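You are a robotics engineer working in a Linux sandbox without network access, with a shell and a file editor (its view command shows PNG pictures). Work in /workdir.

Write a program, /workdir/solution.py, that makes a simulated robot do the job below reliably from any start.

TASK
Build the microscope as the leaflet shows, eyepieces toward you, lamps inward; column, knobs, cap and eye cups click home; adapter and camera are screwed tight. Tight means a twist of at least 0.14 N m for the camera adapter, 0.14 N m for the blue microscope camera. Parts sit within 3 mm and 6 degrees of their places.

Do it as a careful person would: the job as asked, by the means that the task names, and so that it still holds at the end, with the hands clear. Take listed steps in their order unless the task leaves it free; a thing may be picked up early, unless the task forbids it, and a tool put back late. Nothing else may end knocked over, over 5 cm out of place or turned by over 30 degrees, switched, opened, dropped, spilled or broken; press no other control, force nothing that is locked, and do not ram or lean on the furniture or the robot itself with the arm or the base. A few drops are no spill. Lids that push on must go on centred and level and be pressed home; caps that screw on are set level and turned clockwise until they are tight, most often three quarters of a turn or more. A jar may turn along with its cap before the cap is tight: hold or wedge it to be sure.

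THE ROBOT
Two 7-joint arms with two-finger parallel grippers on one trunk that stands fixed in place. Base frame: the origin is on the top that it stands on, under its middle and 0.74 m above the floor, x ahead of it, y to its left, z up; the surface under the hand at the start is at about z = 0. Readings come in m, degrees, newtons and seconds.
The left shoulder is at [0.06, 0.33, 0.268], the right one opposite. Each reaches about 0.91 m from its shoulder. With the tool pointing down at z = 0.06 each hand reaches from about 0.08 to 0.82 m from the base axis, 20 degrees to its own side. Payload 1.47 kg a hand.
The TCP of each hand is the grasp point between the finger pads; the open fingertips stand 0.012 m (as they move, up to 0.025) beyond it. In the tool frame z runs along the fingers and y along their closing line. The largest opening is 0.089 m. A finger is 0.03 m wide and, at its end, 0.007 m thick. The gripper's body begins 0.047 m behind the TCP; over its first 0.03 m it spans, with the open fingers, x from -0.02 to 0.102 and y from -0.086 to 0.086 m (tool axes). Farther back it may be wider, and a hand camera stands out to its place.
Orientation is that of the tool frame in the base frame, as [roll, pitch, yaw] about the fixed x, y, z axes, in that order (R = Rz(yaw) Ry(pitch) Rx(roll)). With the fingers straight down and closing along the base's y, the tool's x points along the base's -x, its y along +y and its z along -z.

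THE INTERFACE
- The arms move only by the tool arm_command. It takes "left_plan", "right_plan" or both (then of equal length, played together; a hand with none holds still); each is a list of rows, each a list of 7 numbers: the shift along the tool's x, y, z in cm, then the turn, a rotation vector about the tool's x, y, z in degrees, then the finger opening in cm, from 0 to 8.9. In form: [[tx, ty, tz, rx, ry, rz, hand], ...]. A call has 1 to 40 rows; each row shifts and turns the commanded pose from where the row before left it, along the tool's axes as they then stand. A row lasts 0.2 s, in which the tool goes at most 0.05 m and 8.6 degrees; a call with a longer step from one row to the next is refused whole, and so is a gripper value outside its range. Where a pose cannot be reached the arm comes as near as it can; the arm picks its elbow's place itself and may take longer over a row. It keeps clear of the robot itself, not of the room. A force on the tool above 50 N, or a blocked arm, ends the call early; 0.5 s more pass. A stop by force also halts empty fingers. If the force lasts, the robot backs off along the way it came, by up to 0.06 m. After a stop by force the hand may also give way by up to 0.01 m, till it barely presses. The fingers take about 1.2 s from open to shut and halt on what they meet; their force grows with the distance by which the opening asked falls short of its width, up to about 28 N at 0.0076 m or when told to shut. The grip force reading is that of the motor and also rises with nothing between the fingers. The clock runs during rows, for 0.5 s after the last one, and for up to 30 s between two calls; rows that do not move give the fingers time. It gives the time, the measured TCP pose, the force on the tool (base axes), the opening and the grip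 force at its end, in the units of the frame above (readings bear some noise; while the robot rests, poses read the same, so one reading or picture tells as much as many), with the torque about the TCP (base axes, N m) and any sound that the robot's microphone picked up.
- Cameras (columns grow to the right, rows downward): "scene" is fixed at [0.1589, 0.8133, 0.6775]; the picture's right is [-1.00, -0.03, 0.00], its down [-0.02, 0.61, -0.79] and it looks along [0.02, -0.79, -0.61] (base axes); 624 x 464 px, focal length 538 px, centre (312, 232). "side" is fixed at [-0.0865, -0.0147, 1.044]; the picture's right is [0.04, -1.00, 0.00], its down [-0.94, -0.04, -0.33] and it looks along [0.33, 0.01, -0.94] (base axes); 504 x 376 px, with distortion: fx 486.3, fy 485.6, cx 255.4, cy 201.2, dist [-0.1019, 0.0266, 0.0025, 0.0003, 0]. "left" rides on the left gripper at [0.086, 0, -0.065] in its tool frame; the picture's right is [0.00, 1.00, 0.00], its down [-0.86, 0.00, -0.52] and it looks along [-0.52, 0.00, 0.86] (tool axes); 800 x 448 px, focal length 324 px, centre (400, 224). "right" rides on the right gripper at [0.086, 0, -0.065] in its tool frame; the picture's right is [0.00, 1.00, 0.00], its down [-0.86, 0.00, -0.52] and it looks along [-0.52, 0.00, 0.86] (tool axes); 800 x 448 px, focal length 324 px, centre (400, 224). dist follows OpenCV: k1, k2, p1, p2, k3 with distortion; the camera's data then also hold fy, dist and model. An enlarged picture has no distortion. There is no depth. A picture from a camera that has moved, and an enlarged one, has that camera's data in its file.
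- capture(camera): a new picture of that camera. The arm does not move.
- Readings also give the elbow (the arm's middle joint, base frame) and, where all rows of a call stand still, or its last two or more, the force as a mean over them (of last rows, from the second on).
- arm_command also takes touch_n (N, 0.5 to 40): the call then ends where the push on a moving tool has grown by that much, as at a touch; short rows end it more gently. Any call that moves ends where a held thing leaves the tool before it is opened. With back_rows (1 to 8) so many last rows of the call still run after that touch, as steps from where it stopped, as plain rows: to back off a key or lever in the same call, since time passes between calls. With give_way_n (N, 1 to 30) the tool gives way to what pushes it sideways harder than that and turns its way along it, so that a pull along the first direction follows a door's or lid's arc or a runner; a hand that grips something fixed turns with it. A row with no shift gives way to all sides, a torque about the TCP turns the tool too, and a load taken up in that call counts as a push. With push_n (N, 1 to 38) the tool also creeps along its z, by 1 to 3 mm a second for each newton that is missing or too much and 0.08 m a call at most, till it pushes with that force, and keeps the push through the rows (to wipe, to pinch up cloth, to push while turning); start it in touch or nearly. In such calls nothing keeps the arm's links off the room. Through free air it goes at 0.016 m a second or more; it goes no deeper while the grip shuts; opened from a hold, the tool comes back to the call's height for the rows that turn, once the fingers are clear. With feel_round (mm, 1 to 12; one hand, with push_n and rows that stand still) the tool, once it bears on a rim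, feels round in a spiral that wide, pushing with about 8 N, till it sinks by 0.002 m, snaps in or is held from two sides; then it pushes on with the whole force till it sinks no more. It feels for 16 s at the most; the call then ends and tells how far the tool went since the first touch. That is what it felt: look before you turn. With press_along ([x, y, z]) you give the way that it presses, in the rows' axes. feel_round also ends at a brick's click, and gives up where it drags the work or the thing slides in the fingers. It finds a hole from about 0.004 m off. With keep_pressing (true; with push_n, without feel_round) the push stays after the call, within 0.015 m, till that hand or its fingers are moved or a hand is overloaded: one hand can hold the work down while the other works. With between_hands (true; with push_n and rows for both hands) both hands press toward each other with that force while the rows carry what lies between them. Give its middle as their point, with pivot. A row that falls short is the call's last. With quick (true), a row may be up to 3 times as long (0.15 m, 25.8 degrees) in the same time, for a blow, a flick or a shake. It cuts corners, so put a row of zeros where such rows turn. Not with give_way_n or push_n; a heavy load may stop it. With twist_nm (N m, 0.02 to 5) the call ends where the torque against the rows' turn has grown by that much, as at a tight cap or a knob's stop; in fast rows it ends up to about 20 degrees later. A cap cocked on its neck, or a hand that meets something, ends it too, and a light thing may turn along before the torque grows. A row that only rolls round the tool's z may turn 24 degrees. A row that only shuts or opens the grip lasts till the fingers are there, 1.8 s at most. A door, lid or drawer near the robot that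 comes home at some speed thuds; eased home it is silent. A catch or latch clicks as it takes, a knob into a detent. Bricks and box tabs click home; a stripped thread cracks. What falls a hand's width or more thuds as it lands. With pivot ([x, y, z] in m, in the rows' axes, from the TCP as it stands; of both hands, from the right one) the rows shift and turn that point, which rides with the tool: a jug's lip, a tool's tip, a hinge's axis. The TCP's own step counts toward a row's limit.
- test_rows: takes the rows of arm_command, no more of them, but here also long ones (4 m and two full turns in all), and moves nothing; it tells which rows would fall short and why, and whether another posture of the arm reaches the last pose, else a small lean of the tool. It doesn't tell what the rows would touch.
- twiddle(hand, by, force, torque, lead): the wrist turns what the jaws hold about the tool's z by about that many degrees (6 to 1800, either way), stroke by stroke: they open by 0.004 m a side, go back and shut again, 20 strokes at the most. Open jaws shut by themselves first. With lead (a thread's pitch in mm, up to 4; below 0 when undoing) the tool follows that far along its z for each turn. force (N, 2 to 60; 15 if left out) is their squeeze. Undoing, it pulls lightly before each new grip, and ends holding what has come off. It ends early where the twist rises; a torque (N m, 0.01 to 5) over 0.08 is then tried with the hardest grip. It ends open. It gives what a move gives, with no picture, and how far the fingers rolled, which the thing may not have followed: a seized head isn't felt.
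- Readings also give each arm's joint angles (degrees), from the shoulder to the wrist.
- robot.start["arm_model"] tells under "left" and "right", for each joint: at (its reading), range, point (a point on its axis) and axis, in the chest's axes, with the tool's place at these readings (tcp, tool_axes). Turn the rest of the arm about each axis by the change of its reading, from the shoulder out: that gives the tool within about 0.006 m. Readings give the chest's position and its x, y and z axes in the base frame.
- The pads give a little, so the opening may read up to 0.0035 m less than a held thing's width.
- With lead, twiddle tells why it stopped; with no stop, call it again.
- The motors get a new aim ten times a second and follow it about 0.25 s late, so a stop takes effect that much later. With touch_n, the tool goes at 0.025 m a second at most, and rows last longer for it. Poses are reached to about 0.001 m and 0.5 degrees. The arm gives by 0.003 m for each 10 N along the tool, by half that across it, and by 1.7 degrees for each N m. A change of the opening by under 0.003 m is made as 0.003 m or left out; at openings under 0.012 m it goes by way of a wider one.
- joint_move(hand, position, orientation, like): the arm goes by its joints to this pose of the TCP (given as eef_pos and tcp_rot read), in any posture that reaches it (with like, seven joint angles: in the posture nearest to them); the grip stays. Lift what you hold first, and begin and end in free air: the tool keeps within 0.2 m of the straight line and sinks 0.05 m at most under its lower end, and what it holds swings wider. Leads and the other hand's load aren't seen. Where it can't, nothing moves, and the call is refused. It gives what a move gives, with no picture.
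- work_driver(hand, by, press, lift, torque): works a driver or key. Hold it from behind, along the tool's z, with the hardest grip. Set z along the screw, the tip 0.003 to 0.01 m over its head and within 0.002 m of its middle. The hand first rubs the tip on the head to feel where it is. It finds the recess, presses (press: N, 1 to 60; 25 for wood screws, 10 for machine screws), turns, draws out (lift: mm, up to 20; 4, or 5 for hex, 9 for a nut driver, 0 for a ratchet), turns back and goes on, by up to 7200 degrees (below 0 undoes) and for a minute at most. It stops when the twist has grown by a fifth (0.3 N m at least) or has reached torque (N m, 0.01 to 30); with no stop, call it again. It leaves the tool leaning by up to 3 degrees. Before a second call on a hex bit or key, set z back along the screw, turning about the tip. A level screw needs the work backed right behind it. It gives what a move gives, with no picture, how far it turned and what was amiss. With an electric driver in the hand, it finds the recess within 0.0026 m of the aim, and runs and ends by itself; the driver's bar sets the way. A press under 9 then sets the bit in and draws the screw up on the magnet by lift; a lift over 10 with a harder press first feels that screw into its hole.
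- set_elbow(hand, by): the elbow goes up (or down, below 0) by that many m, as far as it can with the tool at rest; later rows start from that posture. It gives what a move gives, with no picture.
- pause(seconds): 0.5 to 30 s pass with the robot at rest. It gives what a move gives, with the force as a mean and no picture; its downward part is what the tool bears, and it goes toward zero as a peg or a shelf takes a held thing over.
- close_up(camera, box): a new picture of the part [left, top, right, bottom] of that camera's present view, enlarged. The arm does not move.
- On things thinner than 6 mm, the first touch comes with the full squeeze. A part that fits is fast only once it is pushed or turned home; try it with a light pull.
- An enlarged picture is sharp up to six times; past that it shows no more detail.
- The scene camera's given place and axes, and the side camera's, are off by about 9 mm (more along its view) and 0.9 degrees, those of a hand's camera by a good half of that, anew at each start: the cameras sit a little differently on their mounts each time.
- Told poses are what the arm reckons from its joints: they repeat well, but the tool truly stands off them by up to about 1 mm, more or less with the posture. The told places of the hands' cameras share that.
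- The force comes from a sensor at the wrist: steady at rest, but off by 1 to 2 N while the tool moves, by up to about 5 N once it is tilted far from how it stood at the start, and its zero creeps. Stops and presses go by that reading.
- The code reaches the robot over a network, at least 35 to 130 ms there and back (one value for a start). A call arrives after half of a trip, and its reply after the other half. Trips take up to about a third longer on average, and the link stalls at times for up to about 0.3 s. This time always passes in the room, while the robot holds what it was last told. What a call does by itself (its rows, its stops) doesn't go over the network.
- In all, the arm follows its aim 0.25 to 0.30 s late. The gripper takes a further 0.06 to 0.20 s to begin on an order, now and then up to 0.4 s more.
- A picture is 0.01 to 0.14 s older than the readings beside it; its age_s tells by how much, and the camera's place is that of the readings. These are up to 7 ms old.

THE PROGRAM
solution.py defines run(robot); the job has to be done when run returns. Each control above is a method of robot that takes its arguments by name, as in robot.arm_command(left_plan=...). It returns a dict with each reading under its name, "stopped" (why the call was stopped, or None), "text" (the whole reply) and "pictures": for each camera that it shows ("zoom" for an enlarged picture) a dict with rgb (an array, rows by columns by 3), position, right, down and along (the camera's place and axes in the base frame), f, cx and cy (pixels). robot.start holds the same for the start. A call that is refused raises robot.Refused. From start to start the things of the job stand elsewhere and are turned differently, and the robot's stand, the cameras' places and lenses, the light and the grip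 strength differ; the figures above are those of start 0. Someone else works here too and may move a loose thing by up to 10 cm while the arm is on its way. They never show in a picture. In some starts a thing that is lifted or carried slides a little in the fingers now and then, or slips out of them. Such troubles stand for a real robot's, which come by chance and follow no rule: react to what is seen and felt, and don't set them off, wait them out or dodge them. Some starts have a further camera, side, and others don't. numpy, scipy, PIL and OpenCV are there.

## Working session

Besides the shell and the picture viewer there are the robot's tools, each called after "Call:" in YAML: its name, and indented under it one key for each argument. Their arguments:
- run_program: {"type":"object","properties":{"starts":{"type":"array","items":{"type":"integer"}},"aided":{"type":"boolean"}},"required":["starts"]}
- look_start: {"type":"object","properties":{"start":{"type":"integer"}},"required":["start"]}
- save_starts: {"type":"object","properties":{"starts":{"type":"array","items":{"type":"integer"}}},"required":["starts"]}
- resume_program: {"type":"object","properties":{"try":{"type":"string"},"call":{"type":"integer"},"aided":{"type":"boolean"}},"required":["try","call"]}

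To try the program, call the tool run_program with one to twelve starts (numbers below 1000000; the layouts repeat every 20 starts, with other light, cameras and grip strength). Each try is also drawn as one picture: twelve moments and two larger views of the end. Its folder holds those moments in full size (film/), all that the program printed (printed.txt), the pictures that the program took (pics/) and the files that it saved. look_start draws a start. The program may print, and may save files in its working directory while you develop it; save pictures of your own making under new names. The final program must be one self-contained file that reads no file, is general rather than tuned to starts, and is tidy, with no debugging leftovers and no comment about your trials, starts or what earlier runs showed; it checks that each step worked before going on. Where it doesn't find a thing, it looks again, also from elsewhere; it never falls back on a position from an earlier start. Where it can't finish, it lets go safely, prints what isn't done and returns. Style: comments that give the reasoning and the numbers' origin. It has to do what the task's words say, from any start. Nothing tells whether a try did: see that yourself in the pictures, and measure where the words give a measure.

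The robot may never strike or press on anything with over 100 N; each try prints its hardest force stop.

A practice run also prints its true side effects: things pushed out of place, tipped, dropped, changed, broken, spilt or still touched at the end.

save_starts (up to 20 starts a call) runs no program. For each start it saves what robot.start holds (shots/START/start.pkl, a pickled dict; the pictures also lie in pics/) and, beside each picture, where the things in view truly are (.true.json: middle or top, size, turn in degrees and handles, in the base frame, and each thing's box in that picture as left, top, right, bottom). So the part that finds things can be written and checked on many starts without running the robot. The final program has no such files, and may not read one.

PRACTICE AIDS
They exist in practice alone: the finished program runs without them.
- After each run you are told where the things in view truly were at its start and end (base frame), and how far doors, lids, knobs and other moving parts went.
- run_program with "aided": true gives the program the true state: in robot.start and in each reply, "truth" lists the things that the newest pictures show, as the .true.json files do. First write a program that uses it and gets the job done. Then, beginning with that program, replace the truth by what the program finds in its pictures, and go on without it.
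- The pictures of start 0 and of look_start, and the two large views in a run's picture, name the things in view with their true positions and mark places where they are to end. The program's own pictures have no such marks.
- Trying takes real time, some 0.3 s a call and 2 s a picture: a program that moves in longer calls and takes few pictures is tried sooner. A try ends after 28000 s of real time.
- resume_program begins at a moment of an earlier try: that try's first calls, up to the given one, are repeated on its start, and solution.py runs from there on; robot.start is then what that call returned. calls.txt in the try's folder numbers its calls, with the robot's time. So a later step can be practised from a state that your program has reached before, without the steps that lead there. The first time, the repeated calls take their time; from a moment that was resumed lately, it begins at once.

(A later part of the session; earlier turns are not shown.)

```bash
cd /workdir; sed "s/\[ */[/g; s/  */ /g; s/ \]/]/g; s/'//g" runs/032_start7/log.txt | cut -c1-150 | grep -v swing | head -150
```

```text
372 resumed at clock 687.6 687.6
373 r 4 t690 p [253.4 27.8 209.5] y-90 F [0.8 -0.2 -0.1] M [0.0, 0.08, 0.0] w31.2 
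375 r 4 t695 p [429.7 -360.4 399.5] y-0 F [0.6 -0.4 0.2] M [0.04, 0.06, 0.0] w31.2 
376 l 1 t696 p [299.9 619.6 349.1] y50 F [0.2 0. 0.4] M [-0.02, 0.03, 0.0] w40.1 
379 l 13 {touch_n: 4} t701 p [372.4 107.9 173.3] y90 F [-6.5 1. 1.6] M [0.15, -0.25, 0.97] w40.1 
380 l 4 t703 p [372.4 108. 173.3] y90 F [-6.5 0.9 1.4] M [0.12, -0.26, 0.97] w40.1 
381 l 1 t704 p [372.1 106.9 173.1] y90 F [-9. 1. 1.5] M [0.11, -0.26, 0.95] w19.9 
382 l 3 t705 p [372.1 106.9 173.1] y90 F [-9.8 0.6 2.3] M [0.16, -0.27, 0.96] w19.9 
385 AT (0, 0, 0) [-0.3 -0.2 0.1] [-0.4 -1.1 -0.1] []
386 ramp [-0.6 -0.5 0.3] [-0.4 -1.1 -0.1]
387 ramp [-0.8 -0.4 0.3] [-0.4 -1.1 -0.1]
388 ramp [-0.6 -0.4 0.1] [-0.4 -1.1 -0.1]
389 ramp [-3.8 1.6 1.8] [-0.5 -1.1 -0.1]
390 ramp [-3.8 1.5 1.6] [-0.5 -1.1 -0.1]
391 ramp [-3.7 1.4 1.6] [-0.5 -1.1 -0.1]
392 ramp [-3.8 1.6 1.8] [-0.5 -1.1 -0.1]
393 ramp [-5.6 1.4 2.6] [-0.6 -1.1 -0.1]
394 ramp [-5.7 1.6 1.9] [-0.6 -1.1 -0.1]
395 ramp [-5.4 1.5 1.8] [-0.6 -1.1 -0.1]
396 ramp [-7.5 1.3 2.9] [-0.6 -1.1 -0.1]
397 ramp [-7.6 1.3 2.9] [-0.7 -1.1 -0.1]
398 ramp [-7.5 1.1 2.9] [-0.7 -1.1 -0.1]
399 ramp [-9.3 1. 3.8] [-0.7 -1.1 -0.1]
400 ramp [-8.4 0.9 0.7] [-0.7 -1. -0.1]
401 ramp [-8.4 1.1 0.8] [-0.7 -1. -0.1]
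402 ramp [-8.3 0.7 0.6] [-0.7 -1. -0.1]
403 ramp [-10.3 0.7 1.6] [-0.8 -1. -0.1]
404 ramp [-10.1 0.7 1.6] [-0.8 -1. -0.1]
405 ramp [-10.2 0.8 1.5] [-0.8 -1. -0.1]
406 ramp [-10.2 0.8 1.5] [-0.8 -1. -0.1]
407 l 3 t736 p [368.5 106.6 174.3] y86 F [-2.2 0.3 1.5] M [0.13, -0.72, 0.96] w19.9 [heard: pop]
407 ramp [-4.3 0.6 -0.1] [-3.9 -1.4 1.]
407 POP after [-10.2 0.8 1.5]
407 AT (-13, 0, 0) [-4.3 0.6 -0.1] [-3.9 -1.4 1.] [pop]
417 AT (0, 0, -3) [-0.7 -0.5 -3.4] [-2.3 -1.5 0.7] [pop]
424 l 3 t756 p [371.6 107. 172.7] y89 F [-5.6 1.6 18.] M [-0.09, -0.1, 0.99] w19.9 [heard: snap]
431 AT (0, 0, -22) [1.8 -1.1 -22.1] [-0.6 -1.1 -1.] [pop, snap]
445 AT (0, 0, 0) [0.6 -0.5 -2.6] [-0.6 -1.2 -0.8] [pop, snap]
454 AT (0, 0, -15) [0.4 0. -15.9] [-0.6 -1.1 -0.9] [pop, snap]
455 ramp [0.2 -0.1 -15.8] [-0.6 -1.1 -0.9]
456 ramp [0.4 0. -16.] [-0.6 -1.1 -0.9]
457 ramp [0.5 0.1 -15.8] [-0.6 -1.1 -0.9]
458 ramp [-1.5 -0.2 -15.2] [-0.7 -1.1 -0.9]
459 ramp [-1.4 -0.1 -15.] [-0.7 -1.1 -0.9]
460 ramp [-1.4 -0.2 -15.] [-0.7 -1.1 -0.9]
461 ramp [-3. 2. -14.5] [-0.7 -1.1 -0.9]
462 ramp [-4.9 1.9 -13.4] [-0.8 -1.1 -0.9]
463 ramp [-5. 2. -13.5] [-0.8 -1.1 -0.9]
464 ramp [-4.8 1.9 -13.4] [-0.8 -1.1 -0.9]
465 ramp [-6.6 1.8 -12.6] [-0.8 -1.1 -0.9]
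466 ramp [-6.6 2.1 -12.6] [-0.8 -1.1 -0.9]
467 ramp [-6.6 1.8 -12.7] [-0.9 -1.1 -0.9]
468 ramp [-8.4 1.8 -11.8] [-0.9 -1.1 -0.9]
469 ramp [-8.3 1.8 -11.7] [-0.9 -1.1 -0.9]
470 ramp [-8.2 1.8 -11.7] [-0.9 -1.1 -0.9]
471 ramp [-8.2 1.5 -12.] [-0.9 -1.1 -0.9]
472 ramp [-8. 1.6 -11.8] [-0.9 -1.1 -0.9]
473 ramp [-9. 1.2 -14.] [-1. -1.1 -0.9]
474 ramp [-9. 1.3 -14.] [-1. -1.1 -0.9]
475 ramp [-9.2 1.4 -13.8] [-1. -1.1 -0.9]
476 ramp [-8.7 1. -14.2] [-1. -1.1 -0.9]
477 ramp [-10.8 1.1 -13.3] [-1. -1.1 -0.9]
478 ramp [-10.6 1. -13.4] [-1. -1.1 -0.9]
479 ramp [-10.7 1. -13.4] [-1. -1.1 -0.9]
480 ramp [-10.8 1. -13.3] [-1. -1.1 -0.9]
481 ramp [-12.6 0.7 -12.5] [-1.1 -1.1 -0.9]
482 ramp [-12.5 0.7 -12.6] [-1.1 -1.1 -0.9]
483 ramp [-11.6 0.5 -15.6] [-1.1 -1.1 -0.9]
484 ramp [-11.5 0.5 -15.5] [-1.1 -1.1 -0.9]
484 AT (-13, 0, -15) [-11.5 0.5 -15.5] [-1.1 -1.1 -0.9] [pop, snap]
498 AT (0, 0, -3) [-1.3 -1. -4.1] [-0.9 -1.2 -0.9] [pop, snap]
503 AT (0, 0, 0) [-0.5 -0.2 0.4] [-0.8 -1.2 -0.8] [pop, snap]
504 ramp [0. -0.3 0.5] [-0.8 -1.2 -0.8]
505 ramp [-1.6 2.1 0.3] [-0.8 -1.2 -0.8]
506 ramp [-1.7 2. 0.3] [-0.8 -1.2 -0.8]
507 ramp [-1.4 2. 0.2] [-0.8 -1.2 -0.8]
508 ramp [-3.2 4.5 0.3] [-0.8 -1.1 -0.8]
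509 ramp [-3.3 4.4 0.3] [-0.8 -1.1 -0.8]
510 ramp [-1.4 4.8 0.1] [-0.8 -1.1 -0.8]
511 ramp [-1.4 4.6 0.1] [-0.8 -1.1 -0.8]
512 ramp [-1.5 4.6 0.2] [-0.8 -1.1 -0.8]
513 ramp [-2.9 6.9 0.3] [-0.8 -1.1 -0.8]
514 ramp [-2.7 6.8 0.2] [-0.8 -1. -0.8]
515 ramp [-1.1 7.1 0.3] [-0.8 -1. -0.8]
516 ramp [-1.2 7.2 0.4] [-0.8 -1. -0.8]
517 ramp [-2.5 9.5 0.4] [-0.8 -1. -0.8]
518 ramp [-2.6 9.5 0.2] [-0.8 -1. -0.8]
519 ramp [-1.1 9.6 0.3] [-0.7 -1. -0.8]
520 ramp [-1.1 9.9 0.4] [-0.7 -0.9 -0.8]
521 ramp [-0.9 9.5 0.2] [-0.7 -0.9 -0.8]
522 ramp [-1. 9.5 0.3] [-0.7 -0.9 -0.8]
523 ramp [-1.4 11.5 -2.] [-0.7 -0.9 -0.8]
524 ramp [-0.8 12.1 0.3] [-0.7 -0.9 -0.8]
524 AT (0, 12, 0) [-0.8 12.1 0.3] [-0.7 -0.9 -0.8] [pop, snap]
535 AT (0, 0, -3) [0.7 -0.3 -2.8] [-0.7 -1. -0.7] [pop, snap]
537 AT (0, 0, 0) [-0.1 0.1 0.4] [-0.7 -1. -0.7] [pop, snap]
538 ramp [-0.1 -0.2 0.3] [-0.7 -1. -0.7]
539 ramp [2.6 0.4 -0.5] [-0.6 -1. -0.7]
540 ramp [2.7 0.4 -0.3] [-0.6 -1. -0.7]
541 ramp [2.7 0.3 -0.4] [-0.6 -1. -0.7]
542 ramp [2.8 0.6 -0.3] [-0.6 -1. -0.7]
543 ramp [4.9 0.7 -1.2] [-0.5 -1. -0.7]
544 ramp [5. 0.5 -1.2] [-0.5 -1. -0.7]
545 ramp [4.8 0.4 -1.4] [-0.5 -1. -0.7]
546 ramp [6.4 -1.7 -1.8] [-0.5 -1. -0.7]
547 ramp [8.5 -1.5 -2.9] [-0.4 -1. -0.7]
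548 ramp [8.5 -1.7 -2.7] [-0.4 -1. -0.7]
549 ramp [7.5 -1.2 0.2] [-0.4 -1. -0.7]
550 ramp [7.7 -1.3 0.3] [-0.4 -1. -0.7]
551 ramp [9.6 -1.3 -0.4] [-0.4 -1. -0.7]
552 ramp [9.4 -1.2 -0.4] [-0.4 -1. -0.7]
553 ramp [9.3 -1. -0.5] [-0.4 -1. -0.7]
554 ramp [9.4 -1.3 -0.5] [-0.4 -1. -0.7]
555 ramp [11.5 -1.1 -1.5] [-0.3 -1. -0.7]
556 ramp [11.3 -0.9 -1.3] [-0.3 -1. -0.7]
557 ramp [11.4 -1.1 -1.3] [-0.3 -1. -0.7]
558 ramp [11.5 -1.2 -1.2] [-0.3 -1. -0.7]
559 ramp [9.1 1.4 2.3] [-0.3 -1. -0.7]
560 ramp [8.9 1.5 2.3] [-0.3 -1. -0.7]
561 ramp [13.2 -0.8 -2.] [-0.1 -1.2 -0.8]
562 ramp [13. -0.9 -2.] [-0.1 -1.2 -0.8]
563 ramp [10.8 1.6 1.6] [-0.1 -1.1 -0.8]
564 ramp [10.8 1.6 1.4] [-0.1 -1.1 -0.8]
565 ramp [12.2 -0.6 1.] [-0.1 -1.2 -0.8]
566 ramp [12. -0.5 0.9] [-0.1 -1.2 -0.8]
567 ramp [11.7 1.3 -1.5] [-0.1 -1.1 -0.8]
567 AT (12, 0, 0) [11.7 1.3 -1.5] [-0.1 -1.1 -0.8] [pop, snap]
580 AT (0, 0, -3) [-0.5 0.1 -2.5] [-0.4 -1.1 -0.8] [pop, snap]
580 PRINT [snap, snap, snap, snap, pop, snap]
```

```bash
cd /workdir; wc -l src/*.py; ls runs | tail -20; cat src/p8_job.py
```

```text
    81 src/p1_frames.py
   233 src/p2_shapes.py
   146 src/p3_kit.py
   258 src/p4_arm.py
   143 src/p5_vision.py
   138 src/p6_search.py
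   279 src/p7_bench.py
   731 src/p8_job.py
  2009 total
019_start0
019_start1
019_start2
019_start3
020_start0
021_start0
022_start0
023_start0
024_start0
025_start0
026_start0
027_start0
028_start0
029_start0
030_start1
030_start3
030_start4
030_start7
031_start7
032_start7


# ----------------------------------------------------------------------------------------
# The job.
# ----------------------------------------------------------------------------------------

RESTS, CLICKS, SCREWS, WAITS = range(4)   # how a part is made fast; a knob waits for its fellow


class Seat:
    """Where a part belongs: `at` in the frame of what it's `on`. It goes in by `depth`."""

    def __init__(self, name, kind, on, at, depth, finish=RESTS):
        self.name, self.kind, self.on, self.at, self.depth, self.finish = name, kind, on, at, depth, finish
        # The optics hang far out in front of the column, and a few newtons more unclick it.
        self.steadied = kind in (OBJECTIVE, HEAD, ADAPTER, CAMERA, EYEPIECE, CUP)


SIDES = (("left", 1), ("right", -1))
STEPS = [
    Seat("stage plate", PLATE, "base", shift(), 4),
    *[Seat(f"{side} clip", CLIP, "base", shift(38, 34 * y, 1) @ turn(z=35 * y), 9) for side, y in SIDES[::-1]],
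    Seat("column", COLUMN, "base", shift(113), 26, CLICKS),
    Seat("spacer", SPACER, "column", shift(z=26), 152),
    Seat("focus arm", ARM, "column", shift(z=68), 110),
    *[Seat(f"{side} knob", KNOB, "focus arm", shift(-30, 27.5 * y, 22) @ turn(z=90 * y), 9.5, WAITS)
      for side, y in SIDES],
    Seat("column cap", CAP, "column", shift(z=170), 8, CLICKS),
    *[Seat(f"{side} lamp", LAMP, "base", shift(-6, 68 * y) @ turn(z=90 * y), 18) for side, y in SIDES],
    Seat("objective", OBJECTIVE, "focus arm", shift(-113, 0, 2), 40),
    Seat("head", HEAD, "objective", shift(z=30), 22),
    Seat("camera adapter", ADAPTER, "head", PORT, 6, SCREWS),
    Seat("camera", CAMERA, "camera adapter", shift(z=26), 6, SCREWS),
    *[Seat(f"{side} eyepiece", EYEPIECE, "head", TUBES[side] @ shift(z=-21), 21) for side, _ in SIDES],
    *[Seat(f"{side} eye cup", CUP, f"{side} eyepiece", shift(z=42), 7, CLICKS) for side, _ in SIDES],
]
SEATS = {seat.name: seat for seat in STEPS}

# Spots on the head's sides: pushed on a flank it swings with the focus arm, on a tube's cheek it turns.
FLANKS = {side: (0, 27.8 * y, 48) for side, y in SIDES}
CHEEKS = {side: apply(TUBES[side], (0, 15.4 * y, -7)) for side, y in SIDES}

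SPARE = 14     # the fingers open this much wider than what they take
TIGHT = 0.2    # N m: the task's 0.14, and three times the noise of the torque reading
TRIES = 8
NO_ROOM = 50   # the cost of a grasp that would hit something
GONE = "isn't to be seen in its place"


@functools.lru_cache
def hand_points(width):
    """Points on the fingers, open and shut on this width, and on the rest of the hand."""
    return np.vstack([fingers(width + SPARE).skin(5), fingers(width).skin(5)]), palm(width + SPARE).skin(10)


def column_grasp(hand):
    """The tool in the column's frame: from the hand's own side and nearly level, between the focus
    arm and the cap, with the camera underneath and out of the other hand's way."""
    side = hand.chain.side
    return shift(0, -5 * side, 143) @ facing_down(90 * side) @ turn(y=-75) @ shift(z=-fingertip(20))


class Job(Bench):
    def __init__(self, robot):
        super().__init__(robot)
        self.built = {"base": self.base}
        self.busy = self.hands[0]   # the other hand is parked, or steadies the column
        self.barred = []            # hands and grasps that led nowhere in this step
        self.doubts = []            # what couldn't be made sure of
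        self.unheard = 0            # clicks that were given up on

    def home(self, seat):
        """The pose of a seat, as its parent was last seen."""
        return self.built[seat.on].pose @ seat.at

    def seated(self, seat):
        return self.home(seat) @ turn(y=-seat.kind.sags)

    def square_up(self):
        """Notes each built part as its seat holds it. That tells its depth and its tilt better than
        a picture does, and leaves it 2 mm of play at most."""
        for seat in STEPS[:len(self.built) - 1]:
            part, kind = self.built[seat.name], seat.kind
            error, middle = inv(self.seated(seat)) @ part.pose, kind.model.middle
            aside = np.clip(apply(error, middle) - middle, -2, 2) * (1 - kind.way)
            yaw = wrap(heading(error), kind.repeat) if kind.repeat else 0
            self.place(part, self.seated(seat) @ shift(*(middle + aside)) @ turn(z=yaw) @ shift(*-middle))

    # --- Choosing a grasp ---

    def kept_free(self, seat):
        """The room that either hand needs to steady the column during this step."""
        return [(model, self.built["column"].pose @ column_grasp(hand))
                for hand in self.hands for model in (fingers(20), palm(20)) if seat.steadied]

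    def crowding(self, part, pose, grasp, up, beside=()):
        """The cost of how little room a grasp has, with the part in this pose and a little way up."""
        tool, (tips, back) = pose @ grasp.tool, hand_points(grasp.width)
        tips, back = apply(tool, tips), apply(tool, back)
        room = min(back[:, 2].min() - TRAY, clearance(back, [(part.kind.model, pose)]))
        if room < 0 or tips[:, 2].min() < TRAY + 0.5:
            return NO_ROOM
        for rise in (0, 40):
            room = min(room, clearance(np.vstack([tips, back]) + rise * up, [*self.bodies(part), *beside]))
        return max(0, (10 - room) / 3) ** 2 + NO_ROOM * (room < 0)

    def choose(self, parts, grasps, ends, outward, seat=None):
        """Which of these parts to take, with which hand and grasp, and to which of these poses,
        which are come to from outward: the choice with most room at both ends, the easiest
        postures and the least change of hands."""
        known, options, best = {}, [], (NO_ROOM,)
        beside = self.kept_free(seat) if seat else []

        def once(label, tool, work, *arguments):
            key = label, *np.round(tool[:3].ravel(), 1)
            if key not in known:
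                known[key] = work(*arguments)
            return known[key]

        def posture(hand, tool, approach):
            return once((hand, *approach), tool, hand.chain.posture, [shift(*approach) @ tool, tool])

        for part, grasp, end in itertools.product(parts, grasps, ends):
            first, last = part.pose @ grasp.tool, end @ grasp.tool
            slant = sum((max(0, 135 - lean(tool)) / 15) ** 2 for tool in (first, last))
            cost = grasp.cost + slant + 0.3 * (wrap(heading(first) - heading(last)) / 180) ** 2
            options.append((cost, part, grasp, end, first, last))

        for cost, part, grasp, end, first, last in sorted(options, key=lambda option: option[0]):
            if cost < best[0]:
                cost += once("first", first, self.crowding, part, part.pose, grasp, part.up)
            if cost < best[0]:
                cost += once("last", last, self.crowding, part, end, grasp, outward / norm(outward), beside)
            for hand in self.hands if cost < best[0] else ():
                taking = posture(hand, first, 100 * part.up)
                setting = taking and posture(hand, last, outward)
                if setting:
                    across = max(0, -hand.chain.side * first[1, 3]) / 120   # the other arm may be in the way
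                    total = (cost + taking[0] + setting[0] + across ** 2 + 0.5 * (hand is not self.busy)
                             + 3 * bool(beside and hand.steadying)
                             + 10 * self.barred.count((hand, grasp.tool.tobytes())))
                    if seat and seat.finish == SCREWS:   # the first stroke should be a long one
                        total += 8 * (1 - hand.chain.stroke(setting[1][-1]) / 350) ** 2
                    if total < best[0]:
                        best = total, part, hand, grasp, end
        if best[0] >= NO_ROOM:
            raise Failure("there's no room to take it or to set it in")
        return best[1:]

    # --- Taking a part ---

    def sees(self, part, shots):
        """Measures a part that the hand is coming to. Unless it stands flat it may lean a little."""
        if part.fallen:
            spread = (3, 3, 2, 5, 5, 5)
        else:
            spread = (3, 3, 0.7, *[0.7 if part.kind.holder or part.seat else 0.05] * 2, 4)
        return self.measure(part, shots, shift(*part.pose[:3, 3]), spread)

    def come_over(self, hand, part, grasp, opening, steadied=False):
        """Brings the hand over a part and looks at it. Gives the shot, if the part is still there."""
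        other, self.busy = self.other(hand), hand
        hand.withdraw()
        if steadied:
            self.steady(other)
        elif not (other.steadying and self.on_own_side(hand, part.pose)):
            self.park(other)
        hand.grip(opening)
        self.travel(hand, shift(*(70 * part.up)) @ part.pose @ grasp.tool, part.pose @ grasp.tool)
        hand.way_out = [hand.pose]
        shot = hand.look(apply(part.pose, part.kind.model.skin(10)))
        return shot if self.sees(part, [shot]) else None

    def on_own_side(self, hand, pose):
        return hand.chain.side * (pose[1, 3] - self.base.pose[1, 3]) > 100

    def pick(self, hand, part, grasp):
        """Grasps a part and lifts it free. It's looked at from above and again between the fingers,
        since someone may have moved it meanwhile."""
        far = self.come_over(hand, part, grasp, grasp.width + SPARE)
        if far:
            tool = part.pose @ grasp.tool
            stopped = hand.move(shift(*(55 * part.up)) @ tool, tool, stride=5, touch_n=6)
            near = hand.look(apply(part.pose, part.kind.model.skin(10)))
        if not (far and self.sees(part, [near]) and self.sees(part, [far, near])):
            part.lose(part.pose)
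            raise Failure("it isn't where it was seen")
        self.barred.append((hand, grasp.tool.tobytes()))
        if stopped:
            raise Failure("the hand met something on its way down")
        if norm((inv(hand.pose) @ part.pose @ grasp.tool)[:3, 3]) > 1.2:
            hand.reach(part.pose @ grasp.tool, stride=2)

        hand.grip(part.kind.squeezed)
        if not -5 < hand.width - grasp.width < 3:
            width = hand.width
            hand.grip(grasp.width + SPARE)
            part.lose(part.pose)
            raise Failure(f"the fingers closed to {width:.0f} mm instead of {grasp.width:.0f}")
        # The pads centre it and square it, but leave it as it is along their faces.
        hand.hold = twist(untwist(inv(hand.pose) @ part.pose @ grasp.tool) * (1, 0, 1, 0, 1, 0)) @ inv(grasp.tool)
        if part.seat:
            way, length = part.pose[:3, :3] @ part.kind.way, part.seat.depth
        else:
            way, length = UP, part.kind.sunk
            if not part.fallen:
                part.laid = part.source = part.pose
        seat, part.pose, part.seat, hand.part, hand.slipped = part.seat, None, None, part, False
        if hand.nudge(way, [4] * (int(length / 4) + 2), touch_n=25):
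            self.let_go(hand, seat)
            raise Failure("it doesn't come away")
        hand.way_out = []

    def take(self, seat):
        """Takes a part for this seat, once it's found, stands upright and has room round it."""
        kind = seat.kind
        parts = [thing for thing in self.things if thing.kind is kind and thing.parent is None]
        for part in parts:
            if part.pose is None:
                self.find_again(part)
            for _ in range(2):
                if part.fallen:
                    self.set_up(part)
            if not (part.seat or kind.holder) and self.least_crowding(part, part.pose) > 8:   # 1.5 mm of room
                self.shove(part)
        parts = [part for part in parts if part.seat is seat] or parts   # one that sits wrong is in the way
        home = self.home(seat) @ shift(*kind.way)   # it may drop the last millimetre
        outward = home[:3, :3] @ (kind.way * (seat.depth + 20) + 70 * UP)
        part, hand, grasp, end = self.choose(parts, kind.grasps, [home @ spin for spin in kind.turns], outward, seat)
        part.turned, part.chances = inv(home) @ end, 2
        self.pick(hand, part, grasp)

    def set_up(self, part):
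        """Stands a fallen part up where it was laid out. One that is upside down is laid on its side first."""
        kind = part.kind
        places = [part.laid]
        if lean(part.pose) > 135:
            under = shift(*apply(part.pose, kind.model.middle)[:2])
            places = [under @ turn(z=yaw) @ kind.rests(TRAY, [90])[0] for yaw in range(0, 360, 45)]
        ends = [place @ spin for place in places for spin in kind.spins]
        _, hand, grasp, part.source = self.choose([part], kind.pinches(part.pose), ends, (kind.sunk + 40) * UP)
        part.chances = 0
        self.pick(hand, part, grasp)
        self.put_back(hand)

    def least_crowding(self, part, pose):
        return min(self.crowding(part, pose, grasp, UP) for grasp in part.kind.grasps)

    def shove(self, part):
        """Drags a part that is hemmed in to where there's room, with shut fingertips on its top."""
        skin, others = apply(part.pose, part.kind.model.skin(5)), self.bodies(part)
        gap = min(1, clearance(skin, others) - 0.5)

        def cost(way):
            if min(clearance(skin + share * way, others) for share in np.linspace(0.2, 1, 5)) < gap:
                return np.inf
            end = shift(*way) @ part.pose   # where it was laid out there is tray under it
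            return self.least_crowding(part, end) + (norm(way) + norm(end[:3, 3] - part.laid[:3, 3])) / 40

        way = min((length * turn(z=yaw)[:3, 0] for length in (15, 30, 45, 60) for yaw in ANY_WAY), key=cost)
        presses = grasps(ANY_WAY, 0, skin[:, 2].max() - part.pose[2, 3])
        _, hand, grasp, _ = self.choose([part], presses, [shift(*way) @ part.pose], 70 * UP)
        if not self.come_over(hand, part, grasp, 0):
            part.lose(part.pose)
            raise Failure("it isn't where it was seen")
        self.touch_down(hand, part, grasp)
        hand.way_out = [shift(*(way + 70 * UP)) @ hand.pose]
        hand.move(shift(*way) @ hand.pose, stride=3, push_n=5)
        part.pose = shift(*way) @ part.pose
        hand.withdraw()

    def touch_down(self, hand, part, grasp):
        hand.reach(part.pose @ shift(z=10) @ grasp.tool, stride=5, touch_n=6)
        hand.move(part.pose @ shift(z=-4) @ grasp.tool, stride=1, touch_n=3)

    def check_hold(self, hand, shot=None):
        """Measures how the part lies between the pads, where it can only slide and swing.
        Gives the share of its edges that were met."""
        model = hand.part.kind.model
< truncated lines 310-465 >
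...ishes = [SEATS[name].finish for name in self.built if name in SEATS]
        due = finishes.count(CLICKS) + 2 * (finishes.count(WAITS) == 2)
        return due - self.link.sounds.count("snap") + self.link.sounds.count("pop") - self.unheard

    def push(self, hand, way, forces, coming=0):
        """Presses harder and harder till something clicks, unless all is clicked already, with
        so many clicks coming besides. After each stop the hand eases off by itself."""
        snaps = self.link.sounds.count("snap")
        for force in forces:
            if self.unclicked() + coming > 0 and self.link.sounds.count("snap") == snaps:
                hand.nudge(way, [1] * int(4 + 0.7 * force), touch_n=force)   # arm and stand give 0.6 mm a newton

    def press(self, seat):
        """Presses a part that sits in its seat home, with the fingertips."""
        part = self.built[seat.name]
        _, hand, grasp, _ = self.choose([part], seat.kind.presses, [part.pose], 70 * part.up, seat)
        if not self.come_over(hand, part, grasp, grasp.width, seat.steadied):
            self.find_stand()
            self.look_for_stray(seat)
            raise Failure(f"the {seat.name} {GONE}")
        self.touch_down(hand, part, grasp)
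        # A tube stands off the head's axis, so a push along it would turn the head; this one aims inward.
        inward = self.base.pose[:3, 1] * apply(inv(self.base.pose), part.pose[:3, 3])[1] / -300
        self.push(hand, inward - part.up, [force + 4 for force in seat.kind.clicks_at])
        hand.withdraw()
        self.square_up()

    def press_knobs(self):
        """Presses both knobs home at once. Pressed from one side, the base would slide away, so
        each hand's shut fingers lean on one knob's face and the two pushes are kept alike."""
        knobs = [self.built[f"{hand.name} knob"] for hand in self.hands]
        ways = [-knob.pose[:3, 0] for knob in knobs]

        def tool(knob, out, up=0):
            return (knob.pose @ shift(17.5 + out, 0, up) @ facing_down() @ turn(y=-30)
                    @ shift(PAD, 0, -fingertip(0)))

        def advance(*steps):
            self.link.call("arm_command", **{
                f"{hand.name}_plan": hand.rows([np.r_[hand.pose[:3, :3].T @ way * length, 0, 0, 0] for length in lengths])
                for hand, way, lengths in zip(self.hands, ways, steps)})

        for hand, knob in sorted(zip(self.hands, knobs), key=lambda pair: pair[0] is not self.busy):
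            hand.grip(0)
            self.travel(hand, tool(knob, 50, 40), tool(knob, 0))
            hand.way_out = [tool(knob, 35)]
        for hand, knob, way in zip(self.hands, knobs, ways):
            hand.reach(tool(knob, 8))
            hand.nudge(way, [1] * 14, touch_n=2)
        for _ in range(30):
            pushes = np.array([-hand.force @ way for hand, way in zip(self.hands, ways)])
            if self.unclicked() <= 0 or pushes.max() > 32:
                break
            advance(*[(step, 0, 0) for step in 0.8 + np.clip(0.15 * (pushes[::-1] - pushes), -0.8, 0.8)])
        advance(*[[-2] * 10] * 2)
        for hand in self.hands:
            hand.withdraw()

    def secure(self, seat):
        """Presses what may not be clicked till all is. That is this step's part, unless something
        was last heard to come undone: that is most likely the column."""
        top = SEATS["column cap" if "column cap" in self.built else "column"]
        own = [seat] if seat.finish in (CLICKS, WAITS) else []
        for suspect in own * (self.link.sounds[-1:] != ["pop"]) + [top, *own, top, SEATS["right knob"]]:
            if self.unclicked() > 0 and suspect.name in self.built:
                self.press_knobs() if suspect.finish == WAITS else self.press(suspect)
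        if self.unclicked() > 0:
            self.doubts.append(f"a click is missing since the {seat.name}")
        self.unheard += self.unclicked()

    def screw(self, hand, way):
        """Sets the part on its thread and turns it, stroke by stroke, till it's tight. The least
        offset from the thread's axis would rock the stand, so the part finds the thread by itself,
        between loosened fingers, and the wrist gives way while it turns."""
        def roll(step, count, **options):
            return hand.send([(0, 0, 0, 0, 0, step)] * int(count), **options)

        def take_hold():
            hand.grip(0)
            if hand.width < width - 5:
                hand.part.lose(hand.pose)
                hand.part = None
                hand.grip(width + SPARE)
                raise Failure("it's gone from its thread")

        width = hand.width
        hand.grip(width + 4)
        hand.nudge(-way, [1] * 4)
        idle, height = hand.reading("moment") @ way, hand.pose[2, 3]
        take_hold()
        turned, caught = 0, False
        for _ in range(12):
            if hand.chain.stroke(hand.joints) < 70:
                if not caught and not hand.nudge(way, [0.5] * 12, touch_n=2):
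                    raise Failure("it doesn't catch its thread")
                caught = True
                back, pose = 90 * int((hand.chain.stroke(-hand.joints) - 10) / 90), hand.pose
                hand.grip(1.3 * width + 8)   # clear of a square's corners
                roll(-22.5, back / 22.5)
                hand.reach(shift(z=height - turned / 360 - pose[2, 3]) @ pose @ turn(z=-back))   # 1 mm a turn
                take_hold()
            ahead = hand.chain.stroke(hand.joints)
            # Running down takes about 0.04 N m; then the twist rises by 0.015 N m a degree.
            stopped = roll(4, (ahead - 40) / 4, push_n=2, give_way_n=1.5, twist_nm=0.08)
            turned += ahead - hand.chain.stroke(hand.joints)
            for _ in range(12 if stopped else 0):
                roll(1, 2, push_n=8)   # the head is loose in the objective, and only this push holds it
                if hand.reading("moment") @ way - idle > TIGHT:
                    if turned > 250:
                        return
                    roll(-6, turned / 6 + 5)
                    raise Failure("it jams at the start of its thread")
        self.doubts.append(f"the {hand.part.kind.name} doesn't get tight")

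    # --- Checking, and trying again ---

    def misfit(self, seat, shots):
        """What these shots show to be wrong with a part in its seat. The limits are the task's
        3 mm and 6 degrees, less what a measurement may be off."""
        part = self.built[seat.name]
        pose = part.pose
        self.sees_parent(seat, shots)
        part.pose = pose
        if not self.measure(part, shots, pose, (1, 1, 1, 0.7, 0.7, 3)):
            return GONE
        error = inv(self.seated(seat)) @ part.pose
        off = norm(apply(error, seat.kind.model.middle) - seat.kind.model.middle)
        if seat.kind in (CLIP, LAMP) and abs(heading(error)) > 3.5:
            return f"is turned by {heading(error):.0f} degrees"
        if off > (2.6 if seat.finish == RESTS else 5) or lean(error) > 4:
            return f"sits {off:.1f} mm and {lean(error):.0f} degrees off"
        return None

    def confirm(self, hand, seat):
        """Looks at the part now that the fingers are off it, and from the side too if it seems wrong."""
        part, start = self.built[seat.name], hand.pose
        around = apply(part.pose, points_round(part.kind.model.middle, part.kind.model.radius + 12))
        shots = [hand.look(around)]
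        wrong = self.misfit(seat, shots)
        for aside in (50, -50) if wrong else ():
            pose = start @ shift(0, aside, -25)
            if hand.chain.posture([start, pose]) and self.room_at(hand, pose) > 15:
                hand.reach(pose)
                return self.misfit(seat, shots + [hand.look(around)])
        return wrong

    def look_for_stray(self, seat):
        """If the last part that was built is found lying about, its step begins anew."""
        part, stray = self.built[seat.name], Thing(seat.kind)
        if seat is STEPS[len(self.built) - 2] and self.look_round(stray, part.pose):
            del self.built[seat.name]
            part.pose, part.seat, part.parent = stray.pose, None, None
            raise Failure("it has fallen out of its place")

    def astray(self):
        """How far the head is turned anticlockwise, and how far it stands to the left of the stage.
        It sits loose in the objective, and the focus arm has a degree of play on the column."""
        error = inv(self.base.pose) @ self.built["head"].pose
        return heading(error), error[1, 3]

    def look_at_head(self):
        """Measures the head against the base, in one picture from in front and above."""
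        hand, head = self.busy, self.built["head"]
        poses = {yaw: self.base.pose @ shift(-10, 0, 340) @ facing_down(180 + yaw) for yaw in (0, 30, -30, 60, -60)}
        yaw = min(poses, key=lambda yaw: (hand.chain.posture([poses[yaw]]) or [np.inf])[0] + abs(yaw) / 30)
        self.travel(hand, poses[yaw])
        shots = [hand.look([*apply(head.pose, HEAD.model.skin(20)), *apply(self.base.pose, points_round(UP, 80))])]
        self.measure(self.base, shots, self.base.pose, (1, 1, 0.3, 0.01, 0.01, 0.3))
        if not self.measure(head, shots, head.pose, (1.5, 1.5, 0.7, 0.1, 0.1, 3)):
            self.find_stand()

    def nudge_head(self, hand, spot, beyond):
        """Pushes with shut fingers on a spot on the head's side, till that is so far beyond where it belongs."""
        head, side, (turned, aside) = self.built["head"], hand.chain.side, self.astray()
        straight = head.pose @ shift(0, -aside) @ turn(z=-turned)
        tool = straight @ shift(*spot) @ facing_down(75 * side) @ turn(y=-78) @ shift(PAD, 0, -fingertip(0))
        tool = tool @ shift(z=clearance(apply(tool, fingers(0).skin(2)), [(HEAD.model, straight)]))
        sticks_out = max(0, side * apply(inv(straight) @ head.pose, spot)[1] - abs(spot[1]))
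        self.busy = hand
        self.steady(self.other(hand))
        hand.grip(0)
        self.travel(hand, tool @ shift(z=-50 - sticks_out), tool)
        hand.way_out = [hand.pose]
        hand.reach(tool @ shift(z=-8 - sticks_out), stride=5, touch_n=3)
        hand.move(tool @ shift(z=beyond), stride=1, touch_n=8)
        hand.withdraw()

    def straighten_head(self):
        """Screwing, and pushing into the tubes, may have turned the head or swung it aside.
        A push that falls short is made deeper the next time: the stand gives, too."""
        pushed = []
        for _ in range(6):
            self.look_at_head()
            turned, aside = self.astray()
            if abs(turned) > 3:
                hand, spots = self.hands[int(turned > 0)], CHEEKS
            elif abs(aside) > 2.2:
                hand, spots = self.hands[int(aside < 0)], FLANKS
            else:
                return
            pushed.append((hand, spots is CHEEKS))
            self.nudge_head(hand, spots[hand.name], pushed.count(pushed[-1]) * (1.5 if spots is CHEEKS else 0.7))
        self.doubts.append("the head may not stand straight")

    def find_stand(self):
        """Finds the base again, and with it all that is built on it."""
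        self.fixtures.append(UNSEEN)
        try:
            shots = self.sweep(spots_round(self.base.pose), points_round(apply(self.base.pose, (20, 0, 60)), 130))
        finally:
            self.fixtures.pop()
        if shots and not self.measure(self.base, shots, self.base.pose, (3, 3, 0.5, 0.01, 0.01, 2)):
            for pose in Overview(shots).find(BASE, []):
                self.place(self.base, pose)
        self.square_up()
        if "head" in self.built:
            self.measure(self.built["head"], shots, self.built["head"].pose, (2, 2, 1, 0.1, 0.1, 5))

    def recover(self, hand):
        """Brings a hand into free air and sees whether it still has its part. A part that keeps
        missing its seat is put back, to be taken in another way."""
        part, pose, slipped = hand.part, hand.pose, hand.slipped
        hand.slipped = False
        try:
            hand.withdraw()
            if part:
                hand.rest()
                # The fingers don't shut on rubber, so there only a look tells.
                if hand.width < 3 or part.kind.squeezed and self.check_hold(hand) < 0.5:
                    part.lose(pose)
                    hand.part = None
                    return
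                part.chances -= not slipped
                if part.chances <= 0:
                    self.put_back(hand)
        except Failure as failure:
            print(f"While backing out: {failure}.")

    def do(self, seat):
        """One step of the leaflet, tried again where it goes wrong."""
        self.barred.clear()
        retakes = 2
        for _ in range(TRIES):
            try:
                if seat.name not in self.built:
                    if not self.busy.part:
                        self.take(seat)
                    self.put(self.busy, seat)
                    wrong = self.confirm(self.busy, seat)
                    if wrong == GONE:
                        self.look_for_stray(seat)
                    elif wrong and seat.finish in (RESTS, WAITS) and retakes and self.unclicked() <= 0:
                        retakes -= 1
                        self.built.pop(seat.name).parent = None
                        raise Failure(f"it {wrong}")
                    if wrong and seat.finish in (RESTS, SCREWS):   # of the others the click tells
                        self.doubts.append(f"the {seat.name} {wrong}")
                    self.square_up()
                self.secure(seat)
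                if seat.name in ("head", "camera", STEPS[-1].name):
                    self.straighten_head()
                if seat is STEPS[-1]:
                    self.other(self.busy).withdraw()
                self.secure(seat)
                return
            except DeadEnd:
                raise
            except Failure as failure:
                print(f"The {seat.name}: {failure}.")
                for hand in (self.busy, self.other(self.busy)):
                    self.recover(hand)
        raise Failure(f"the {seat.name} couldn't be fitted in {TRIES} tries")

    def clear_hands(self):
        """Puts down what is still held, and takes both hands away."""
        for hand in (self.busy, self.other(self.busy)):
            try:
                if hand.part:
                    self.put_back(hand)
                self.park(hand)
            except Failure as failure:
                print(f"The {hand.name} hand stays where it is: {failure}.")


def run(robot):
    job = Job(robot)
    try:
        job.survey()
        for seat in STEPS:
            job.do(seat)
    except Failure as failure:
        print(f"Stopping: {failure}.")
    job.clear_hands()
    undone = [seat.name for seat in STEPS if seat.name not in job.built]
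    print(f"Not done: {', '.join(undone)}." if undone else "All parts are fitted.")
    for doubt in job.doubts:
        print(f"Not sure: {doubt}.")
```

```bash
cd /workdir; sed -n 236,400p src/p8_job.py
```

```text
        places = [part.laid]
        if lean(part.pose) > 135:
            under = shift(*apply(part.pose, kind.model.middle)[:2])
            places = [under @ turn(z=yaw) @ kind.rests(TRAY, [90])[0] for yaw in range(0, 360, 45)]
        ends = [place @ spin for place in places for spin in kind.spins]
        _, hand, grasp, part.source = self.choose([part], kind.pinches(part.pose), ends, (kind.sunk + 40) * UP)
        part.chances = 0
        self.pick(hand, part, grasp)
        self.put_back(hand)

    def least_crowding(self, part, pose):
        return min(self.crowding(part, pose, grasp, UP) for grasp in part.kind.grasps)

    def shove(self, part):
        """Drags a part that is hemmed in to where there's room, with shut fingertips on its top."""
        skin, others = apply(part.pose, part.kind.model.skin(5)), self.bodies(part)
        gap = min(1, clearance(skin, others) - 0.5)

        def cost(way):
            if min(clearance(skin + share * way, others) for share in np.linspace(0.2, 1, 5)) < gap:
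                return np.inf
            end = shift(*way) @ part.pose   # where it was laid out there is tray under it
            return self.least_crowding(part, end) + (norm(way) + norm(end[:3, 3] - part.laid[:3, 3])) / 40

        way = min((length * turn(z=yaw)[:3, 0] for length in (15, 30, 45, 60) for yaw in ANY_WAY), key=cost)
        presses = grasps(ANY_WAY, 0, skin[:, 2].max() - part.pose[2, 3])
        _, hand, grasp, _ = self.choose([part], presses, [shift(*way) @ part.pose], 70 * UP)
        if not self.come_over(hand, part, grasp, 0):
            part.lose(part.pose)
            raise Failure("it isn't where it was seen")
        self.touch_down(hand, part, grasp)
        hand.way_out = [shift(*(way + 70 * UP)) @ hand.pose]
        hand.move(shift(*way) @ hand.pose, stride=3, push_n=5)
        part.pose = shift(*way) @ part.pose
        hand.withdraw()

    def touch_down(self, hand, part, grasp):
        hand.reach(part.pose @ shift(z=10) @ grasp.tool, stride=5, touch_n=6)
        hand.move(part.pose @ shift(z=-4) @ grasp.tool, stride=1, touch_n=3)

    def check_hold(self, hand, shot=None):
        """Measures how the part lies between the pads, where it can only slide and swing.
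        Gives the share of its edges that were met."""
        model = hand.part.kind.model
        shot = shot or hand.look(apply(hand.pose @ hand.hold, model.skin(10)))
        best, met = refine(model, shot.tool @ hand.hold, [shot], shot.tool, (0.4, 0.3, 0.4, 0.2, 0.5, 0.2),
                           reaches=(2, 1, 0.5, 0.5))
        for swung, slid in itertools.product((0, 10, -10), (0, 4, 8, 12)):
            if met > 0.85:
                break
            guess = shift(z=-slid) @ shot.tool @ turn(y=swung) @ hand.hold
            found, found_met = refine(model, guess, [shot], shot.tool, (2, 0.3, 3, 0.3, 6, 0.3))
            if found_met > met + 0.1:
                best, met = found, found_met
        hand.hold = inv(shot.tool) @ best
        return met

    def let_go(self, hand, seat=None):
        """Opens the fingers and backs away from what they held."""
        part, hand.part = hand.part, None
        part.pose, part.seat = hand.pose @ hand.hold, seat
        hand.grip(hand.width + SPARE - 2 + (3 if part.kind.squeezed else 0))
        hand.way_out = [shift(*(part.up * max(70, part.seat.depth if part.seat else 0))) @ hand.pose]

    # --- Setting it in ---

    def steady(self, hand):
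        """Takes hold of the column and draws it back by some 4 N, which bears half of the optics' weight."""
        if hand.steadying:
            return
        column = self.built["column"]
        self.other(hand).withdraw()
        hand.withdraw()
        hand.grip(40)
        tool = column.pose @ column_grasp(hand)
        self.travel(hand, tool @ shift(z=-55), tool)
        hand.way_out = [hand.pose]
        shot = hand.look(points_round(apply(column.pose, (0, 0, 143)), 35))
        seen, met = refine(COLUMN.model, column.pose, [shot], column.pose, (2, *[0.1] * 5), self.bodies(column))
        hand.reach((seen if met > SURE else column.pose) @ shift(1) @ column_grasp(hand), stride=5, touch_n=4)
        idle, back = hand.force, column.pose[:3, 0]
        hand.grip(0)
        hand.steadying = True
        if abs(hand.width - 20) > 4:
            hand.withdraw()
            raise Failure("the fingers missed the column")
        for _ in range(4):
            missing = 4 - (idle - hand.force) @ back
            if abs(missing) > 1:
                hand.nudge(back, [np.clip(missing / 4, -1, 1)])

    def sees_parent(self, seat, shots):
        """Measures what the seat is on."""
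        parent = self.built[seat.on]
        mouth = self.home(seat) @ shift(*(seat.kind.way * seat.depth))
        return self.measure(parent, shots, shift(*mouth[:3, 3]), (3, 3, 0.7, 0.1, 0.1, 1))

    def put(self, hand, seat):
        """Carries the part to its seat, sets it in, makes it fast and lets go of it."""
        part, kind = hand.part, seat.kind

        def tool(out, up=0):
            return self.home(seat) @ part.turned @ shift(*(kind.way * out + up * UP)) @ inv(hand.hold)

        def about_mouth():
            return apply(self.home(seat), points_round(kind.way * seat.depth, 40))

        other = self.other(hand)
        if not other.steadying:
            self.park(other)
        # The steep view from far tells where the seat is, and the slanted one from near how high.
        above = tool(seat.depth + 20, 70)
        view = self.viewpoint(hand, self.built[seat.on], above, about_mouth().mean(0), self.kept_free(seat))
        self.travel(hand, view, above, tool(0))
        if seat.steadied:
            self.steady(other)
        shots = [hand.look(about_mouth())]
        if not self.sees_parent(seat, shots):
            self.find_stand()
            raise Failure(f"the {seat.on} isn't where it was")
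        hand.reach(tool(seat.depth + 20, 65))
        hand.way_out = [hand.pose]
        hand.reach(tool(seat.depth + 20, 40), tool(seat.depth + 18), stride=5, touch_n=6)
        shots.append(hand.look([*about_mouth(), *apply(hand.pose @ hand.hold, kind.model.skin(10))]))
        self.sees_parent(seat, shots)
        self.check_hold(hand, shots[-1])
        hand.reach(tool(seat.depth + 11), stride=3, touch_n=5)
        hand.way_out.insert(0, hand.pose)
        if kind.squeezed:   # rubber settles between the pads, so it's measured once more
            self.check_hold(hand)
        way = self.home(seat)[:3, :3] @ kind.way
        hand.creep(tool(seat.depth + 2), way)

        if seat.finish == SCREWS:
            self.screw(hand, way)
        else:
            self.slide_in(hand, self.home(seat), way, seat.depth, kind.slack)
        if seat.finish == CLICKS and not kind.squeezed:   # a soft part would slide up between the pads
            self.push(hand, -way, kind.clicks_at, 1)
        self.let_go(hand, seat)
        part.parent, self.built[seat.name] = self.built[seat.on], part
        self.square_up()
        hand.withdraw()

    def slide_in(self, hand, home, way, depth, slack):
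        """Lowers the part till it bears. Where that is on the mouth's rim, it's tried a little to
        each side, and then the robot feels round, which rocks the stand more. The arm follows a
        quarter of a second late, so it creeps wherever a touch is to be expected."""
        def short():
            return ((hand.pose @ hand.hold)[:3, 3] - home[:3, 3]) @ way

        def lower(touch):
            out, rows = short(), []
            while out > -6:
                rows.append(4 if 9 < out < depth - 4 else 1)
                out -= rows[-1]
            hand.nudge(-way, rows, touch_n=touch)

        gentle, start = hand.part.kind.gentle, hand.pose
        lower(gentle)
        for angle in (0, 180, 60, 240, 120, 300):
            if short() < max(slack, depth - 4):
                break
            aside = turn(*(way * angle))[:3, :3] @ np.cross(way, home[:3, 1])
            hand.nudge(way, [2] * 2)
```

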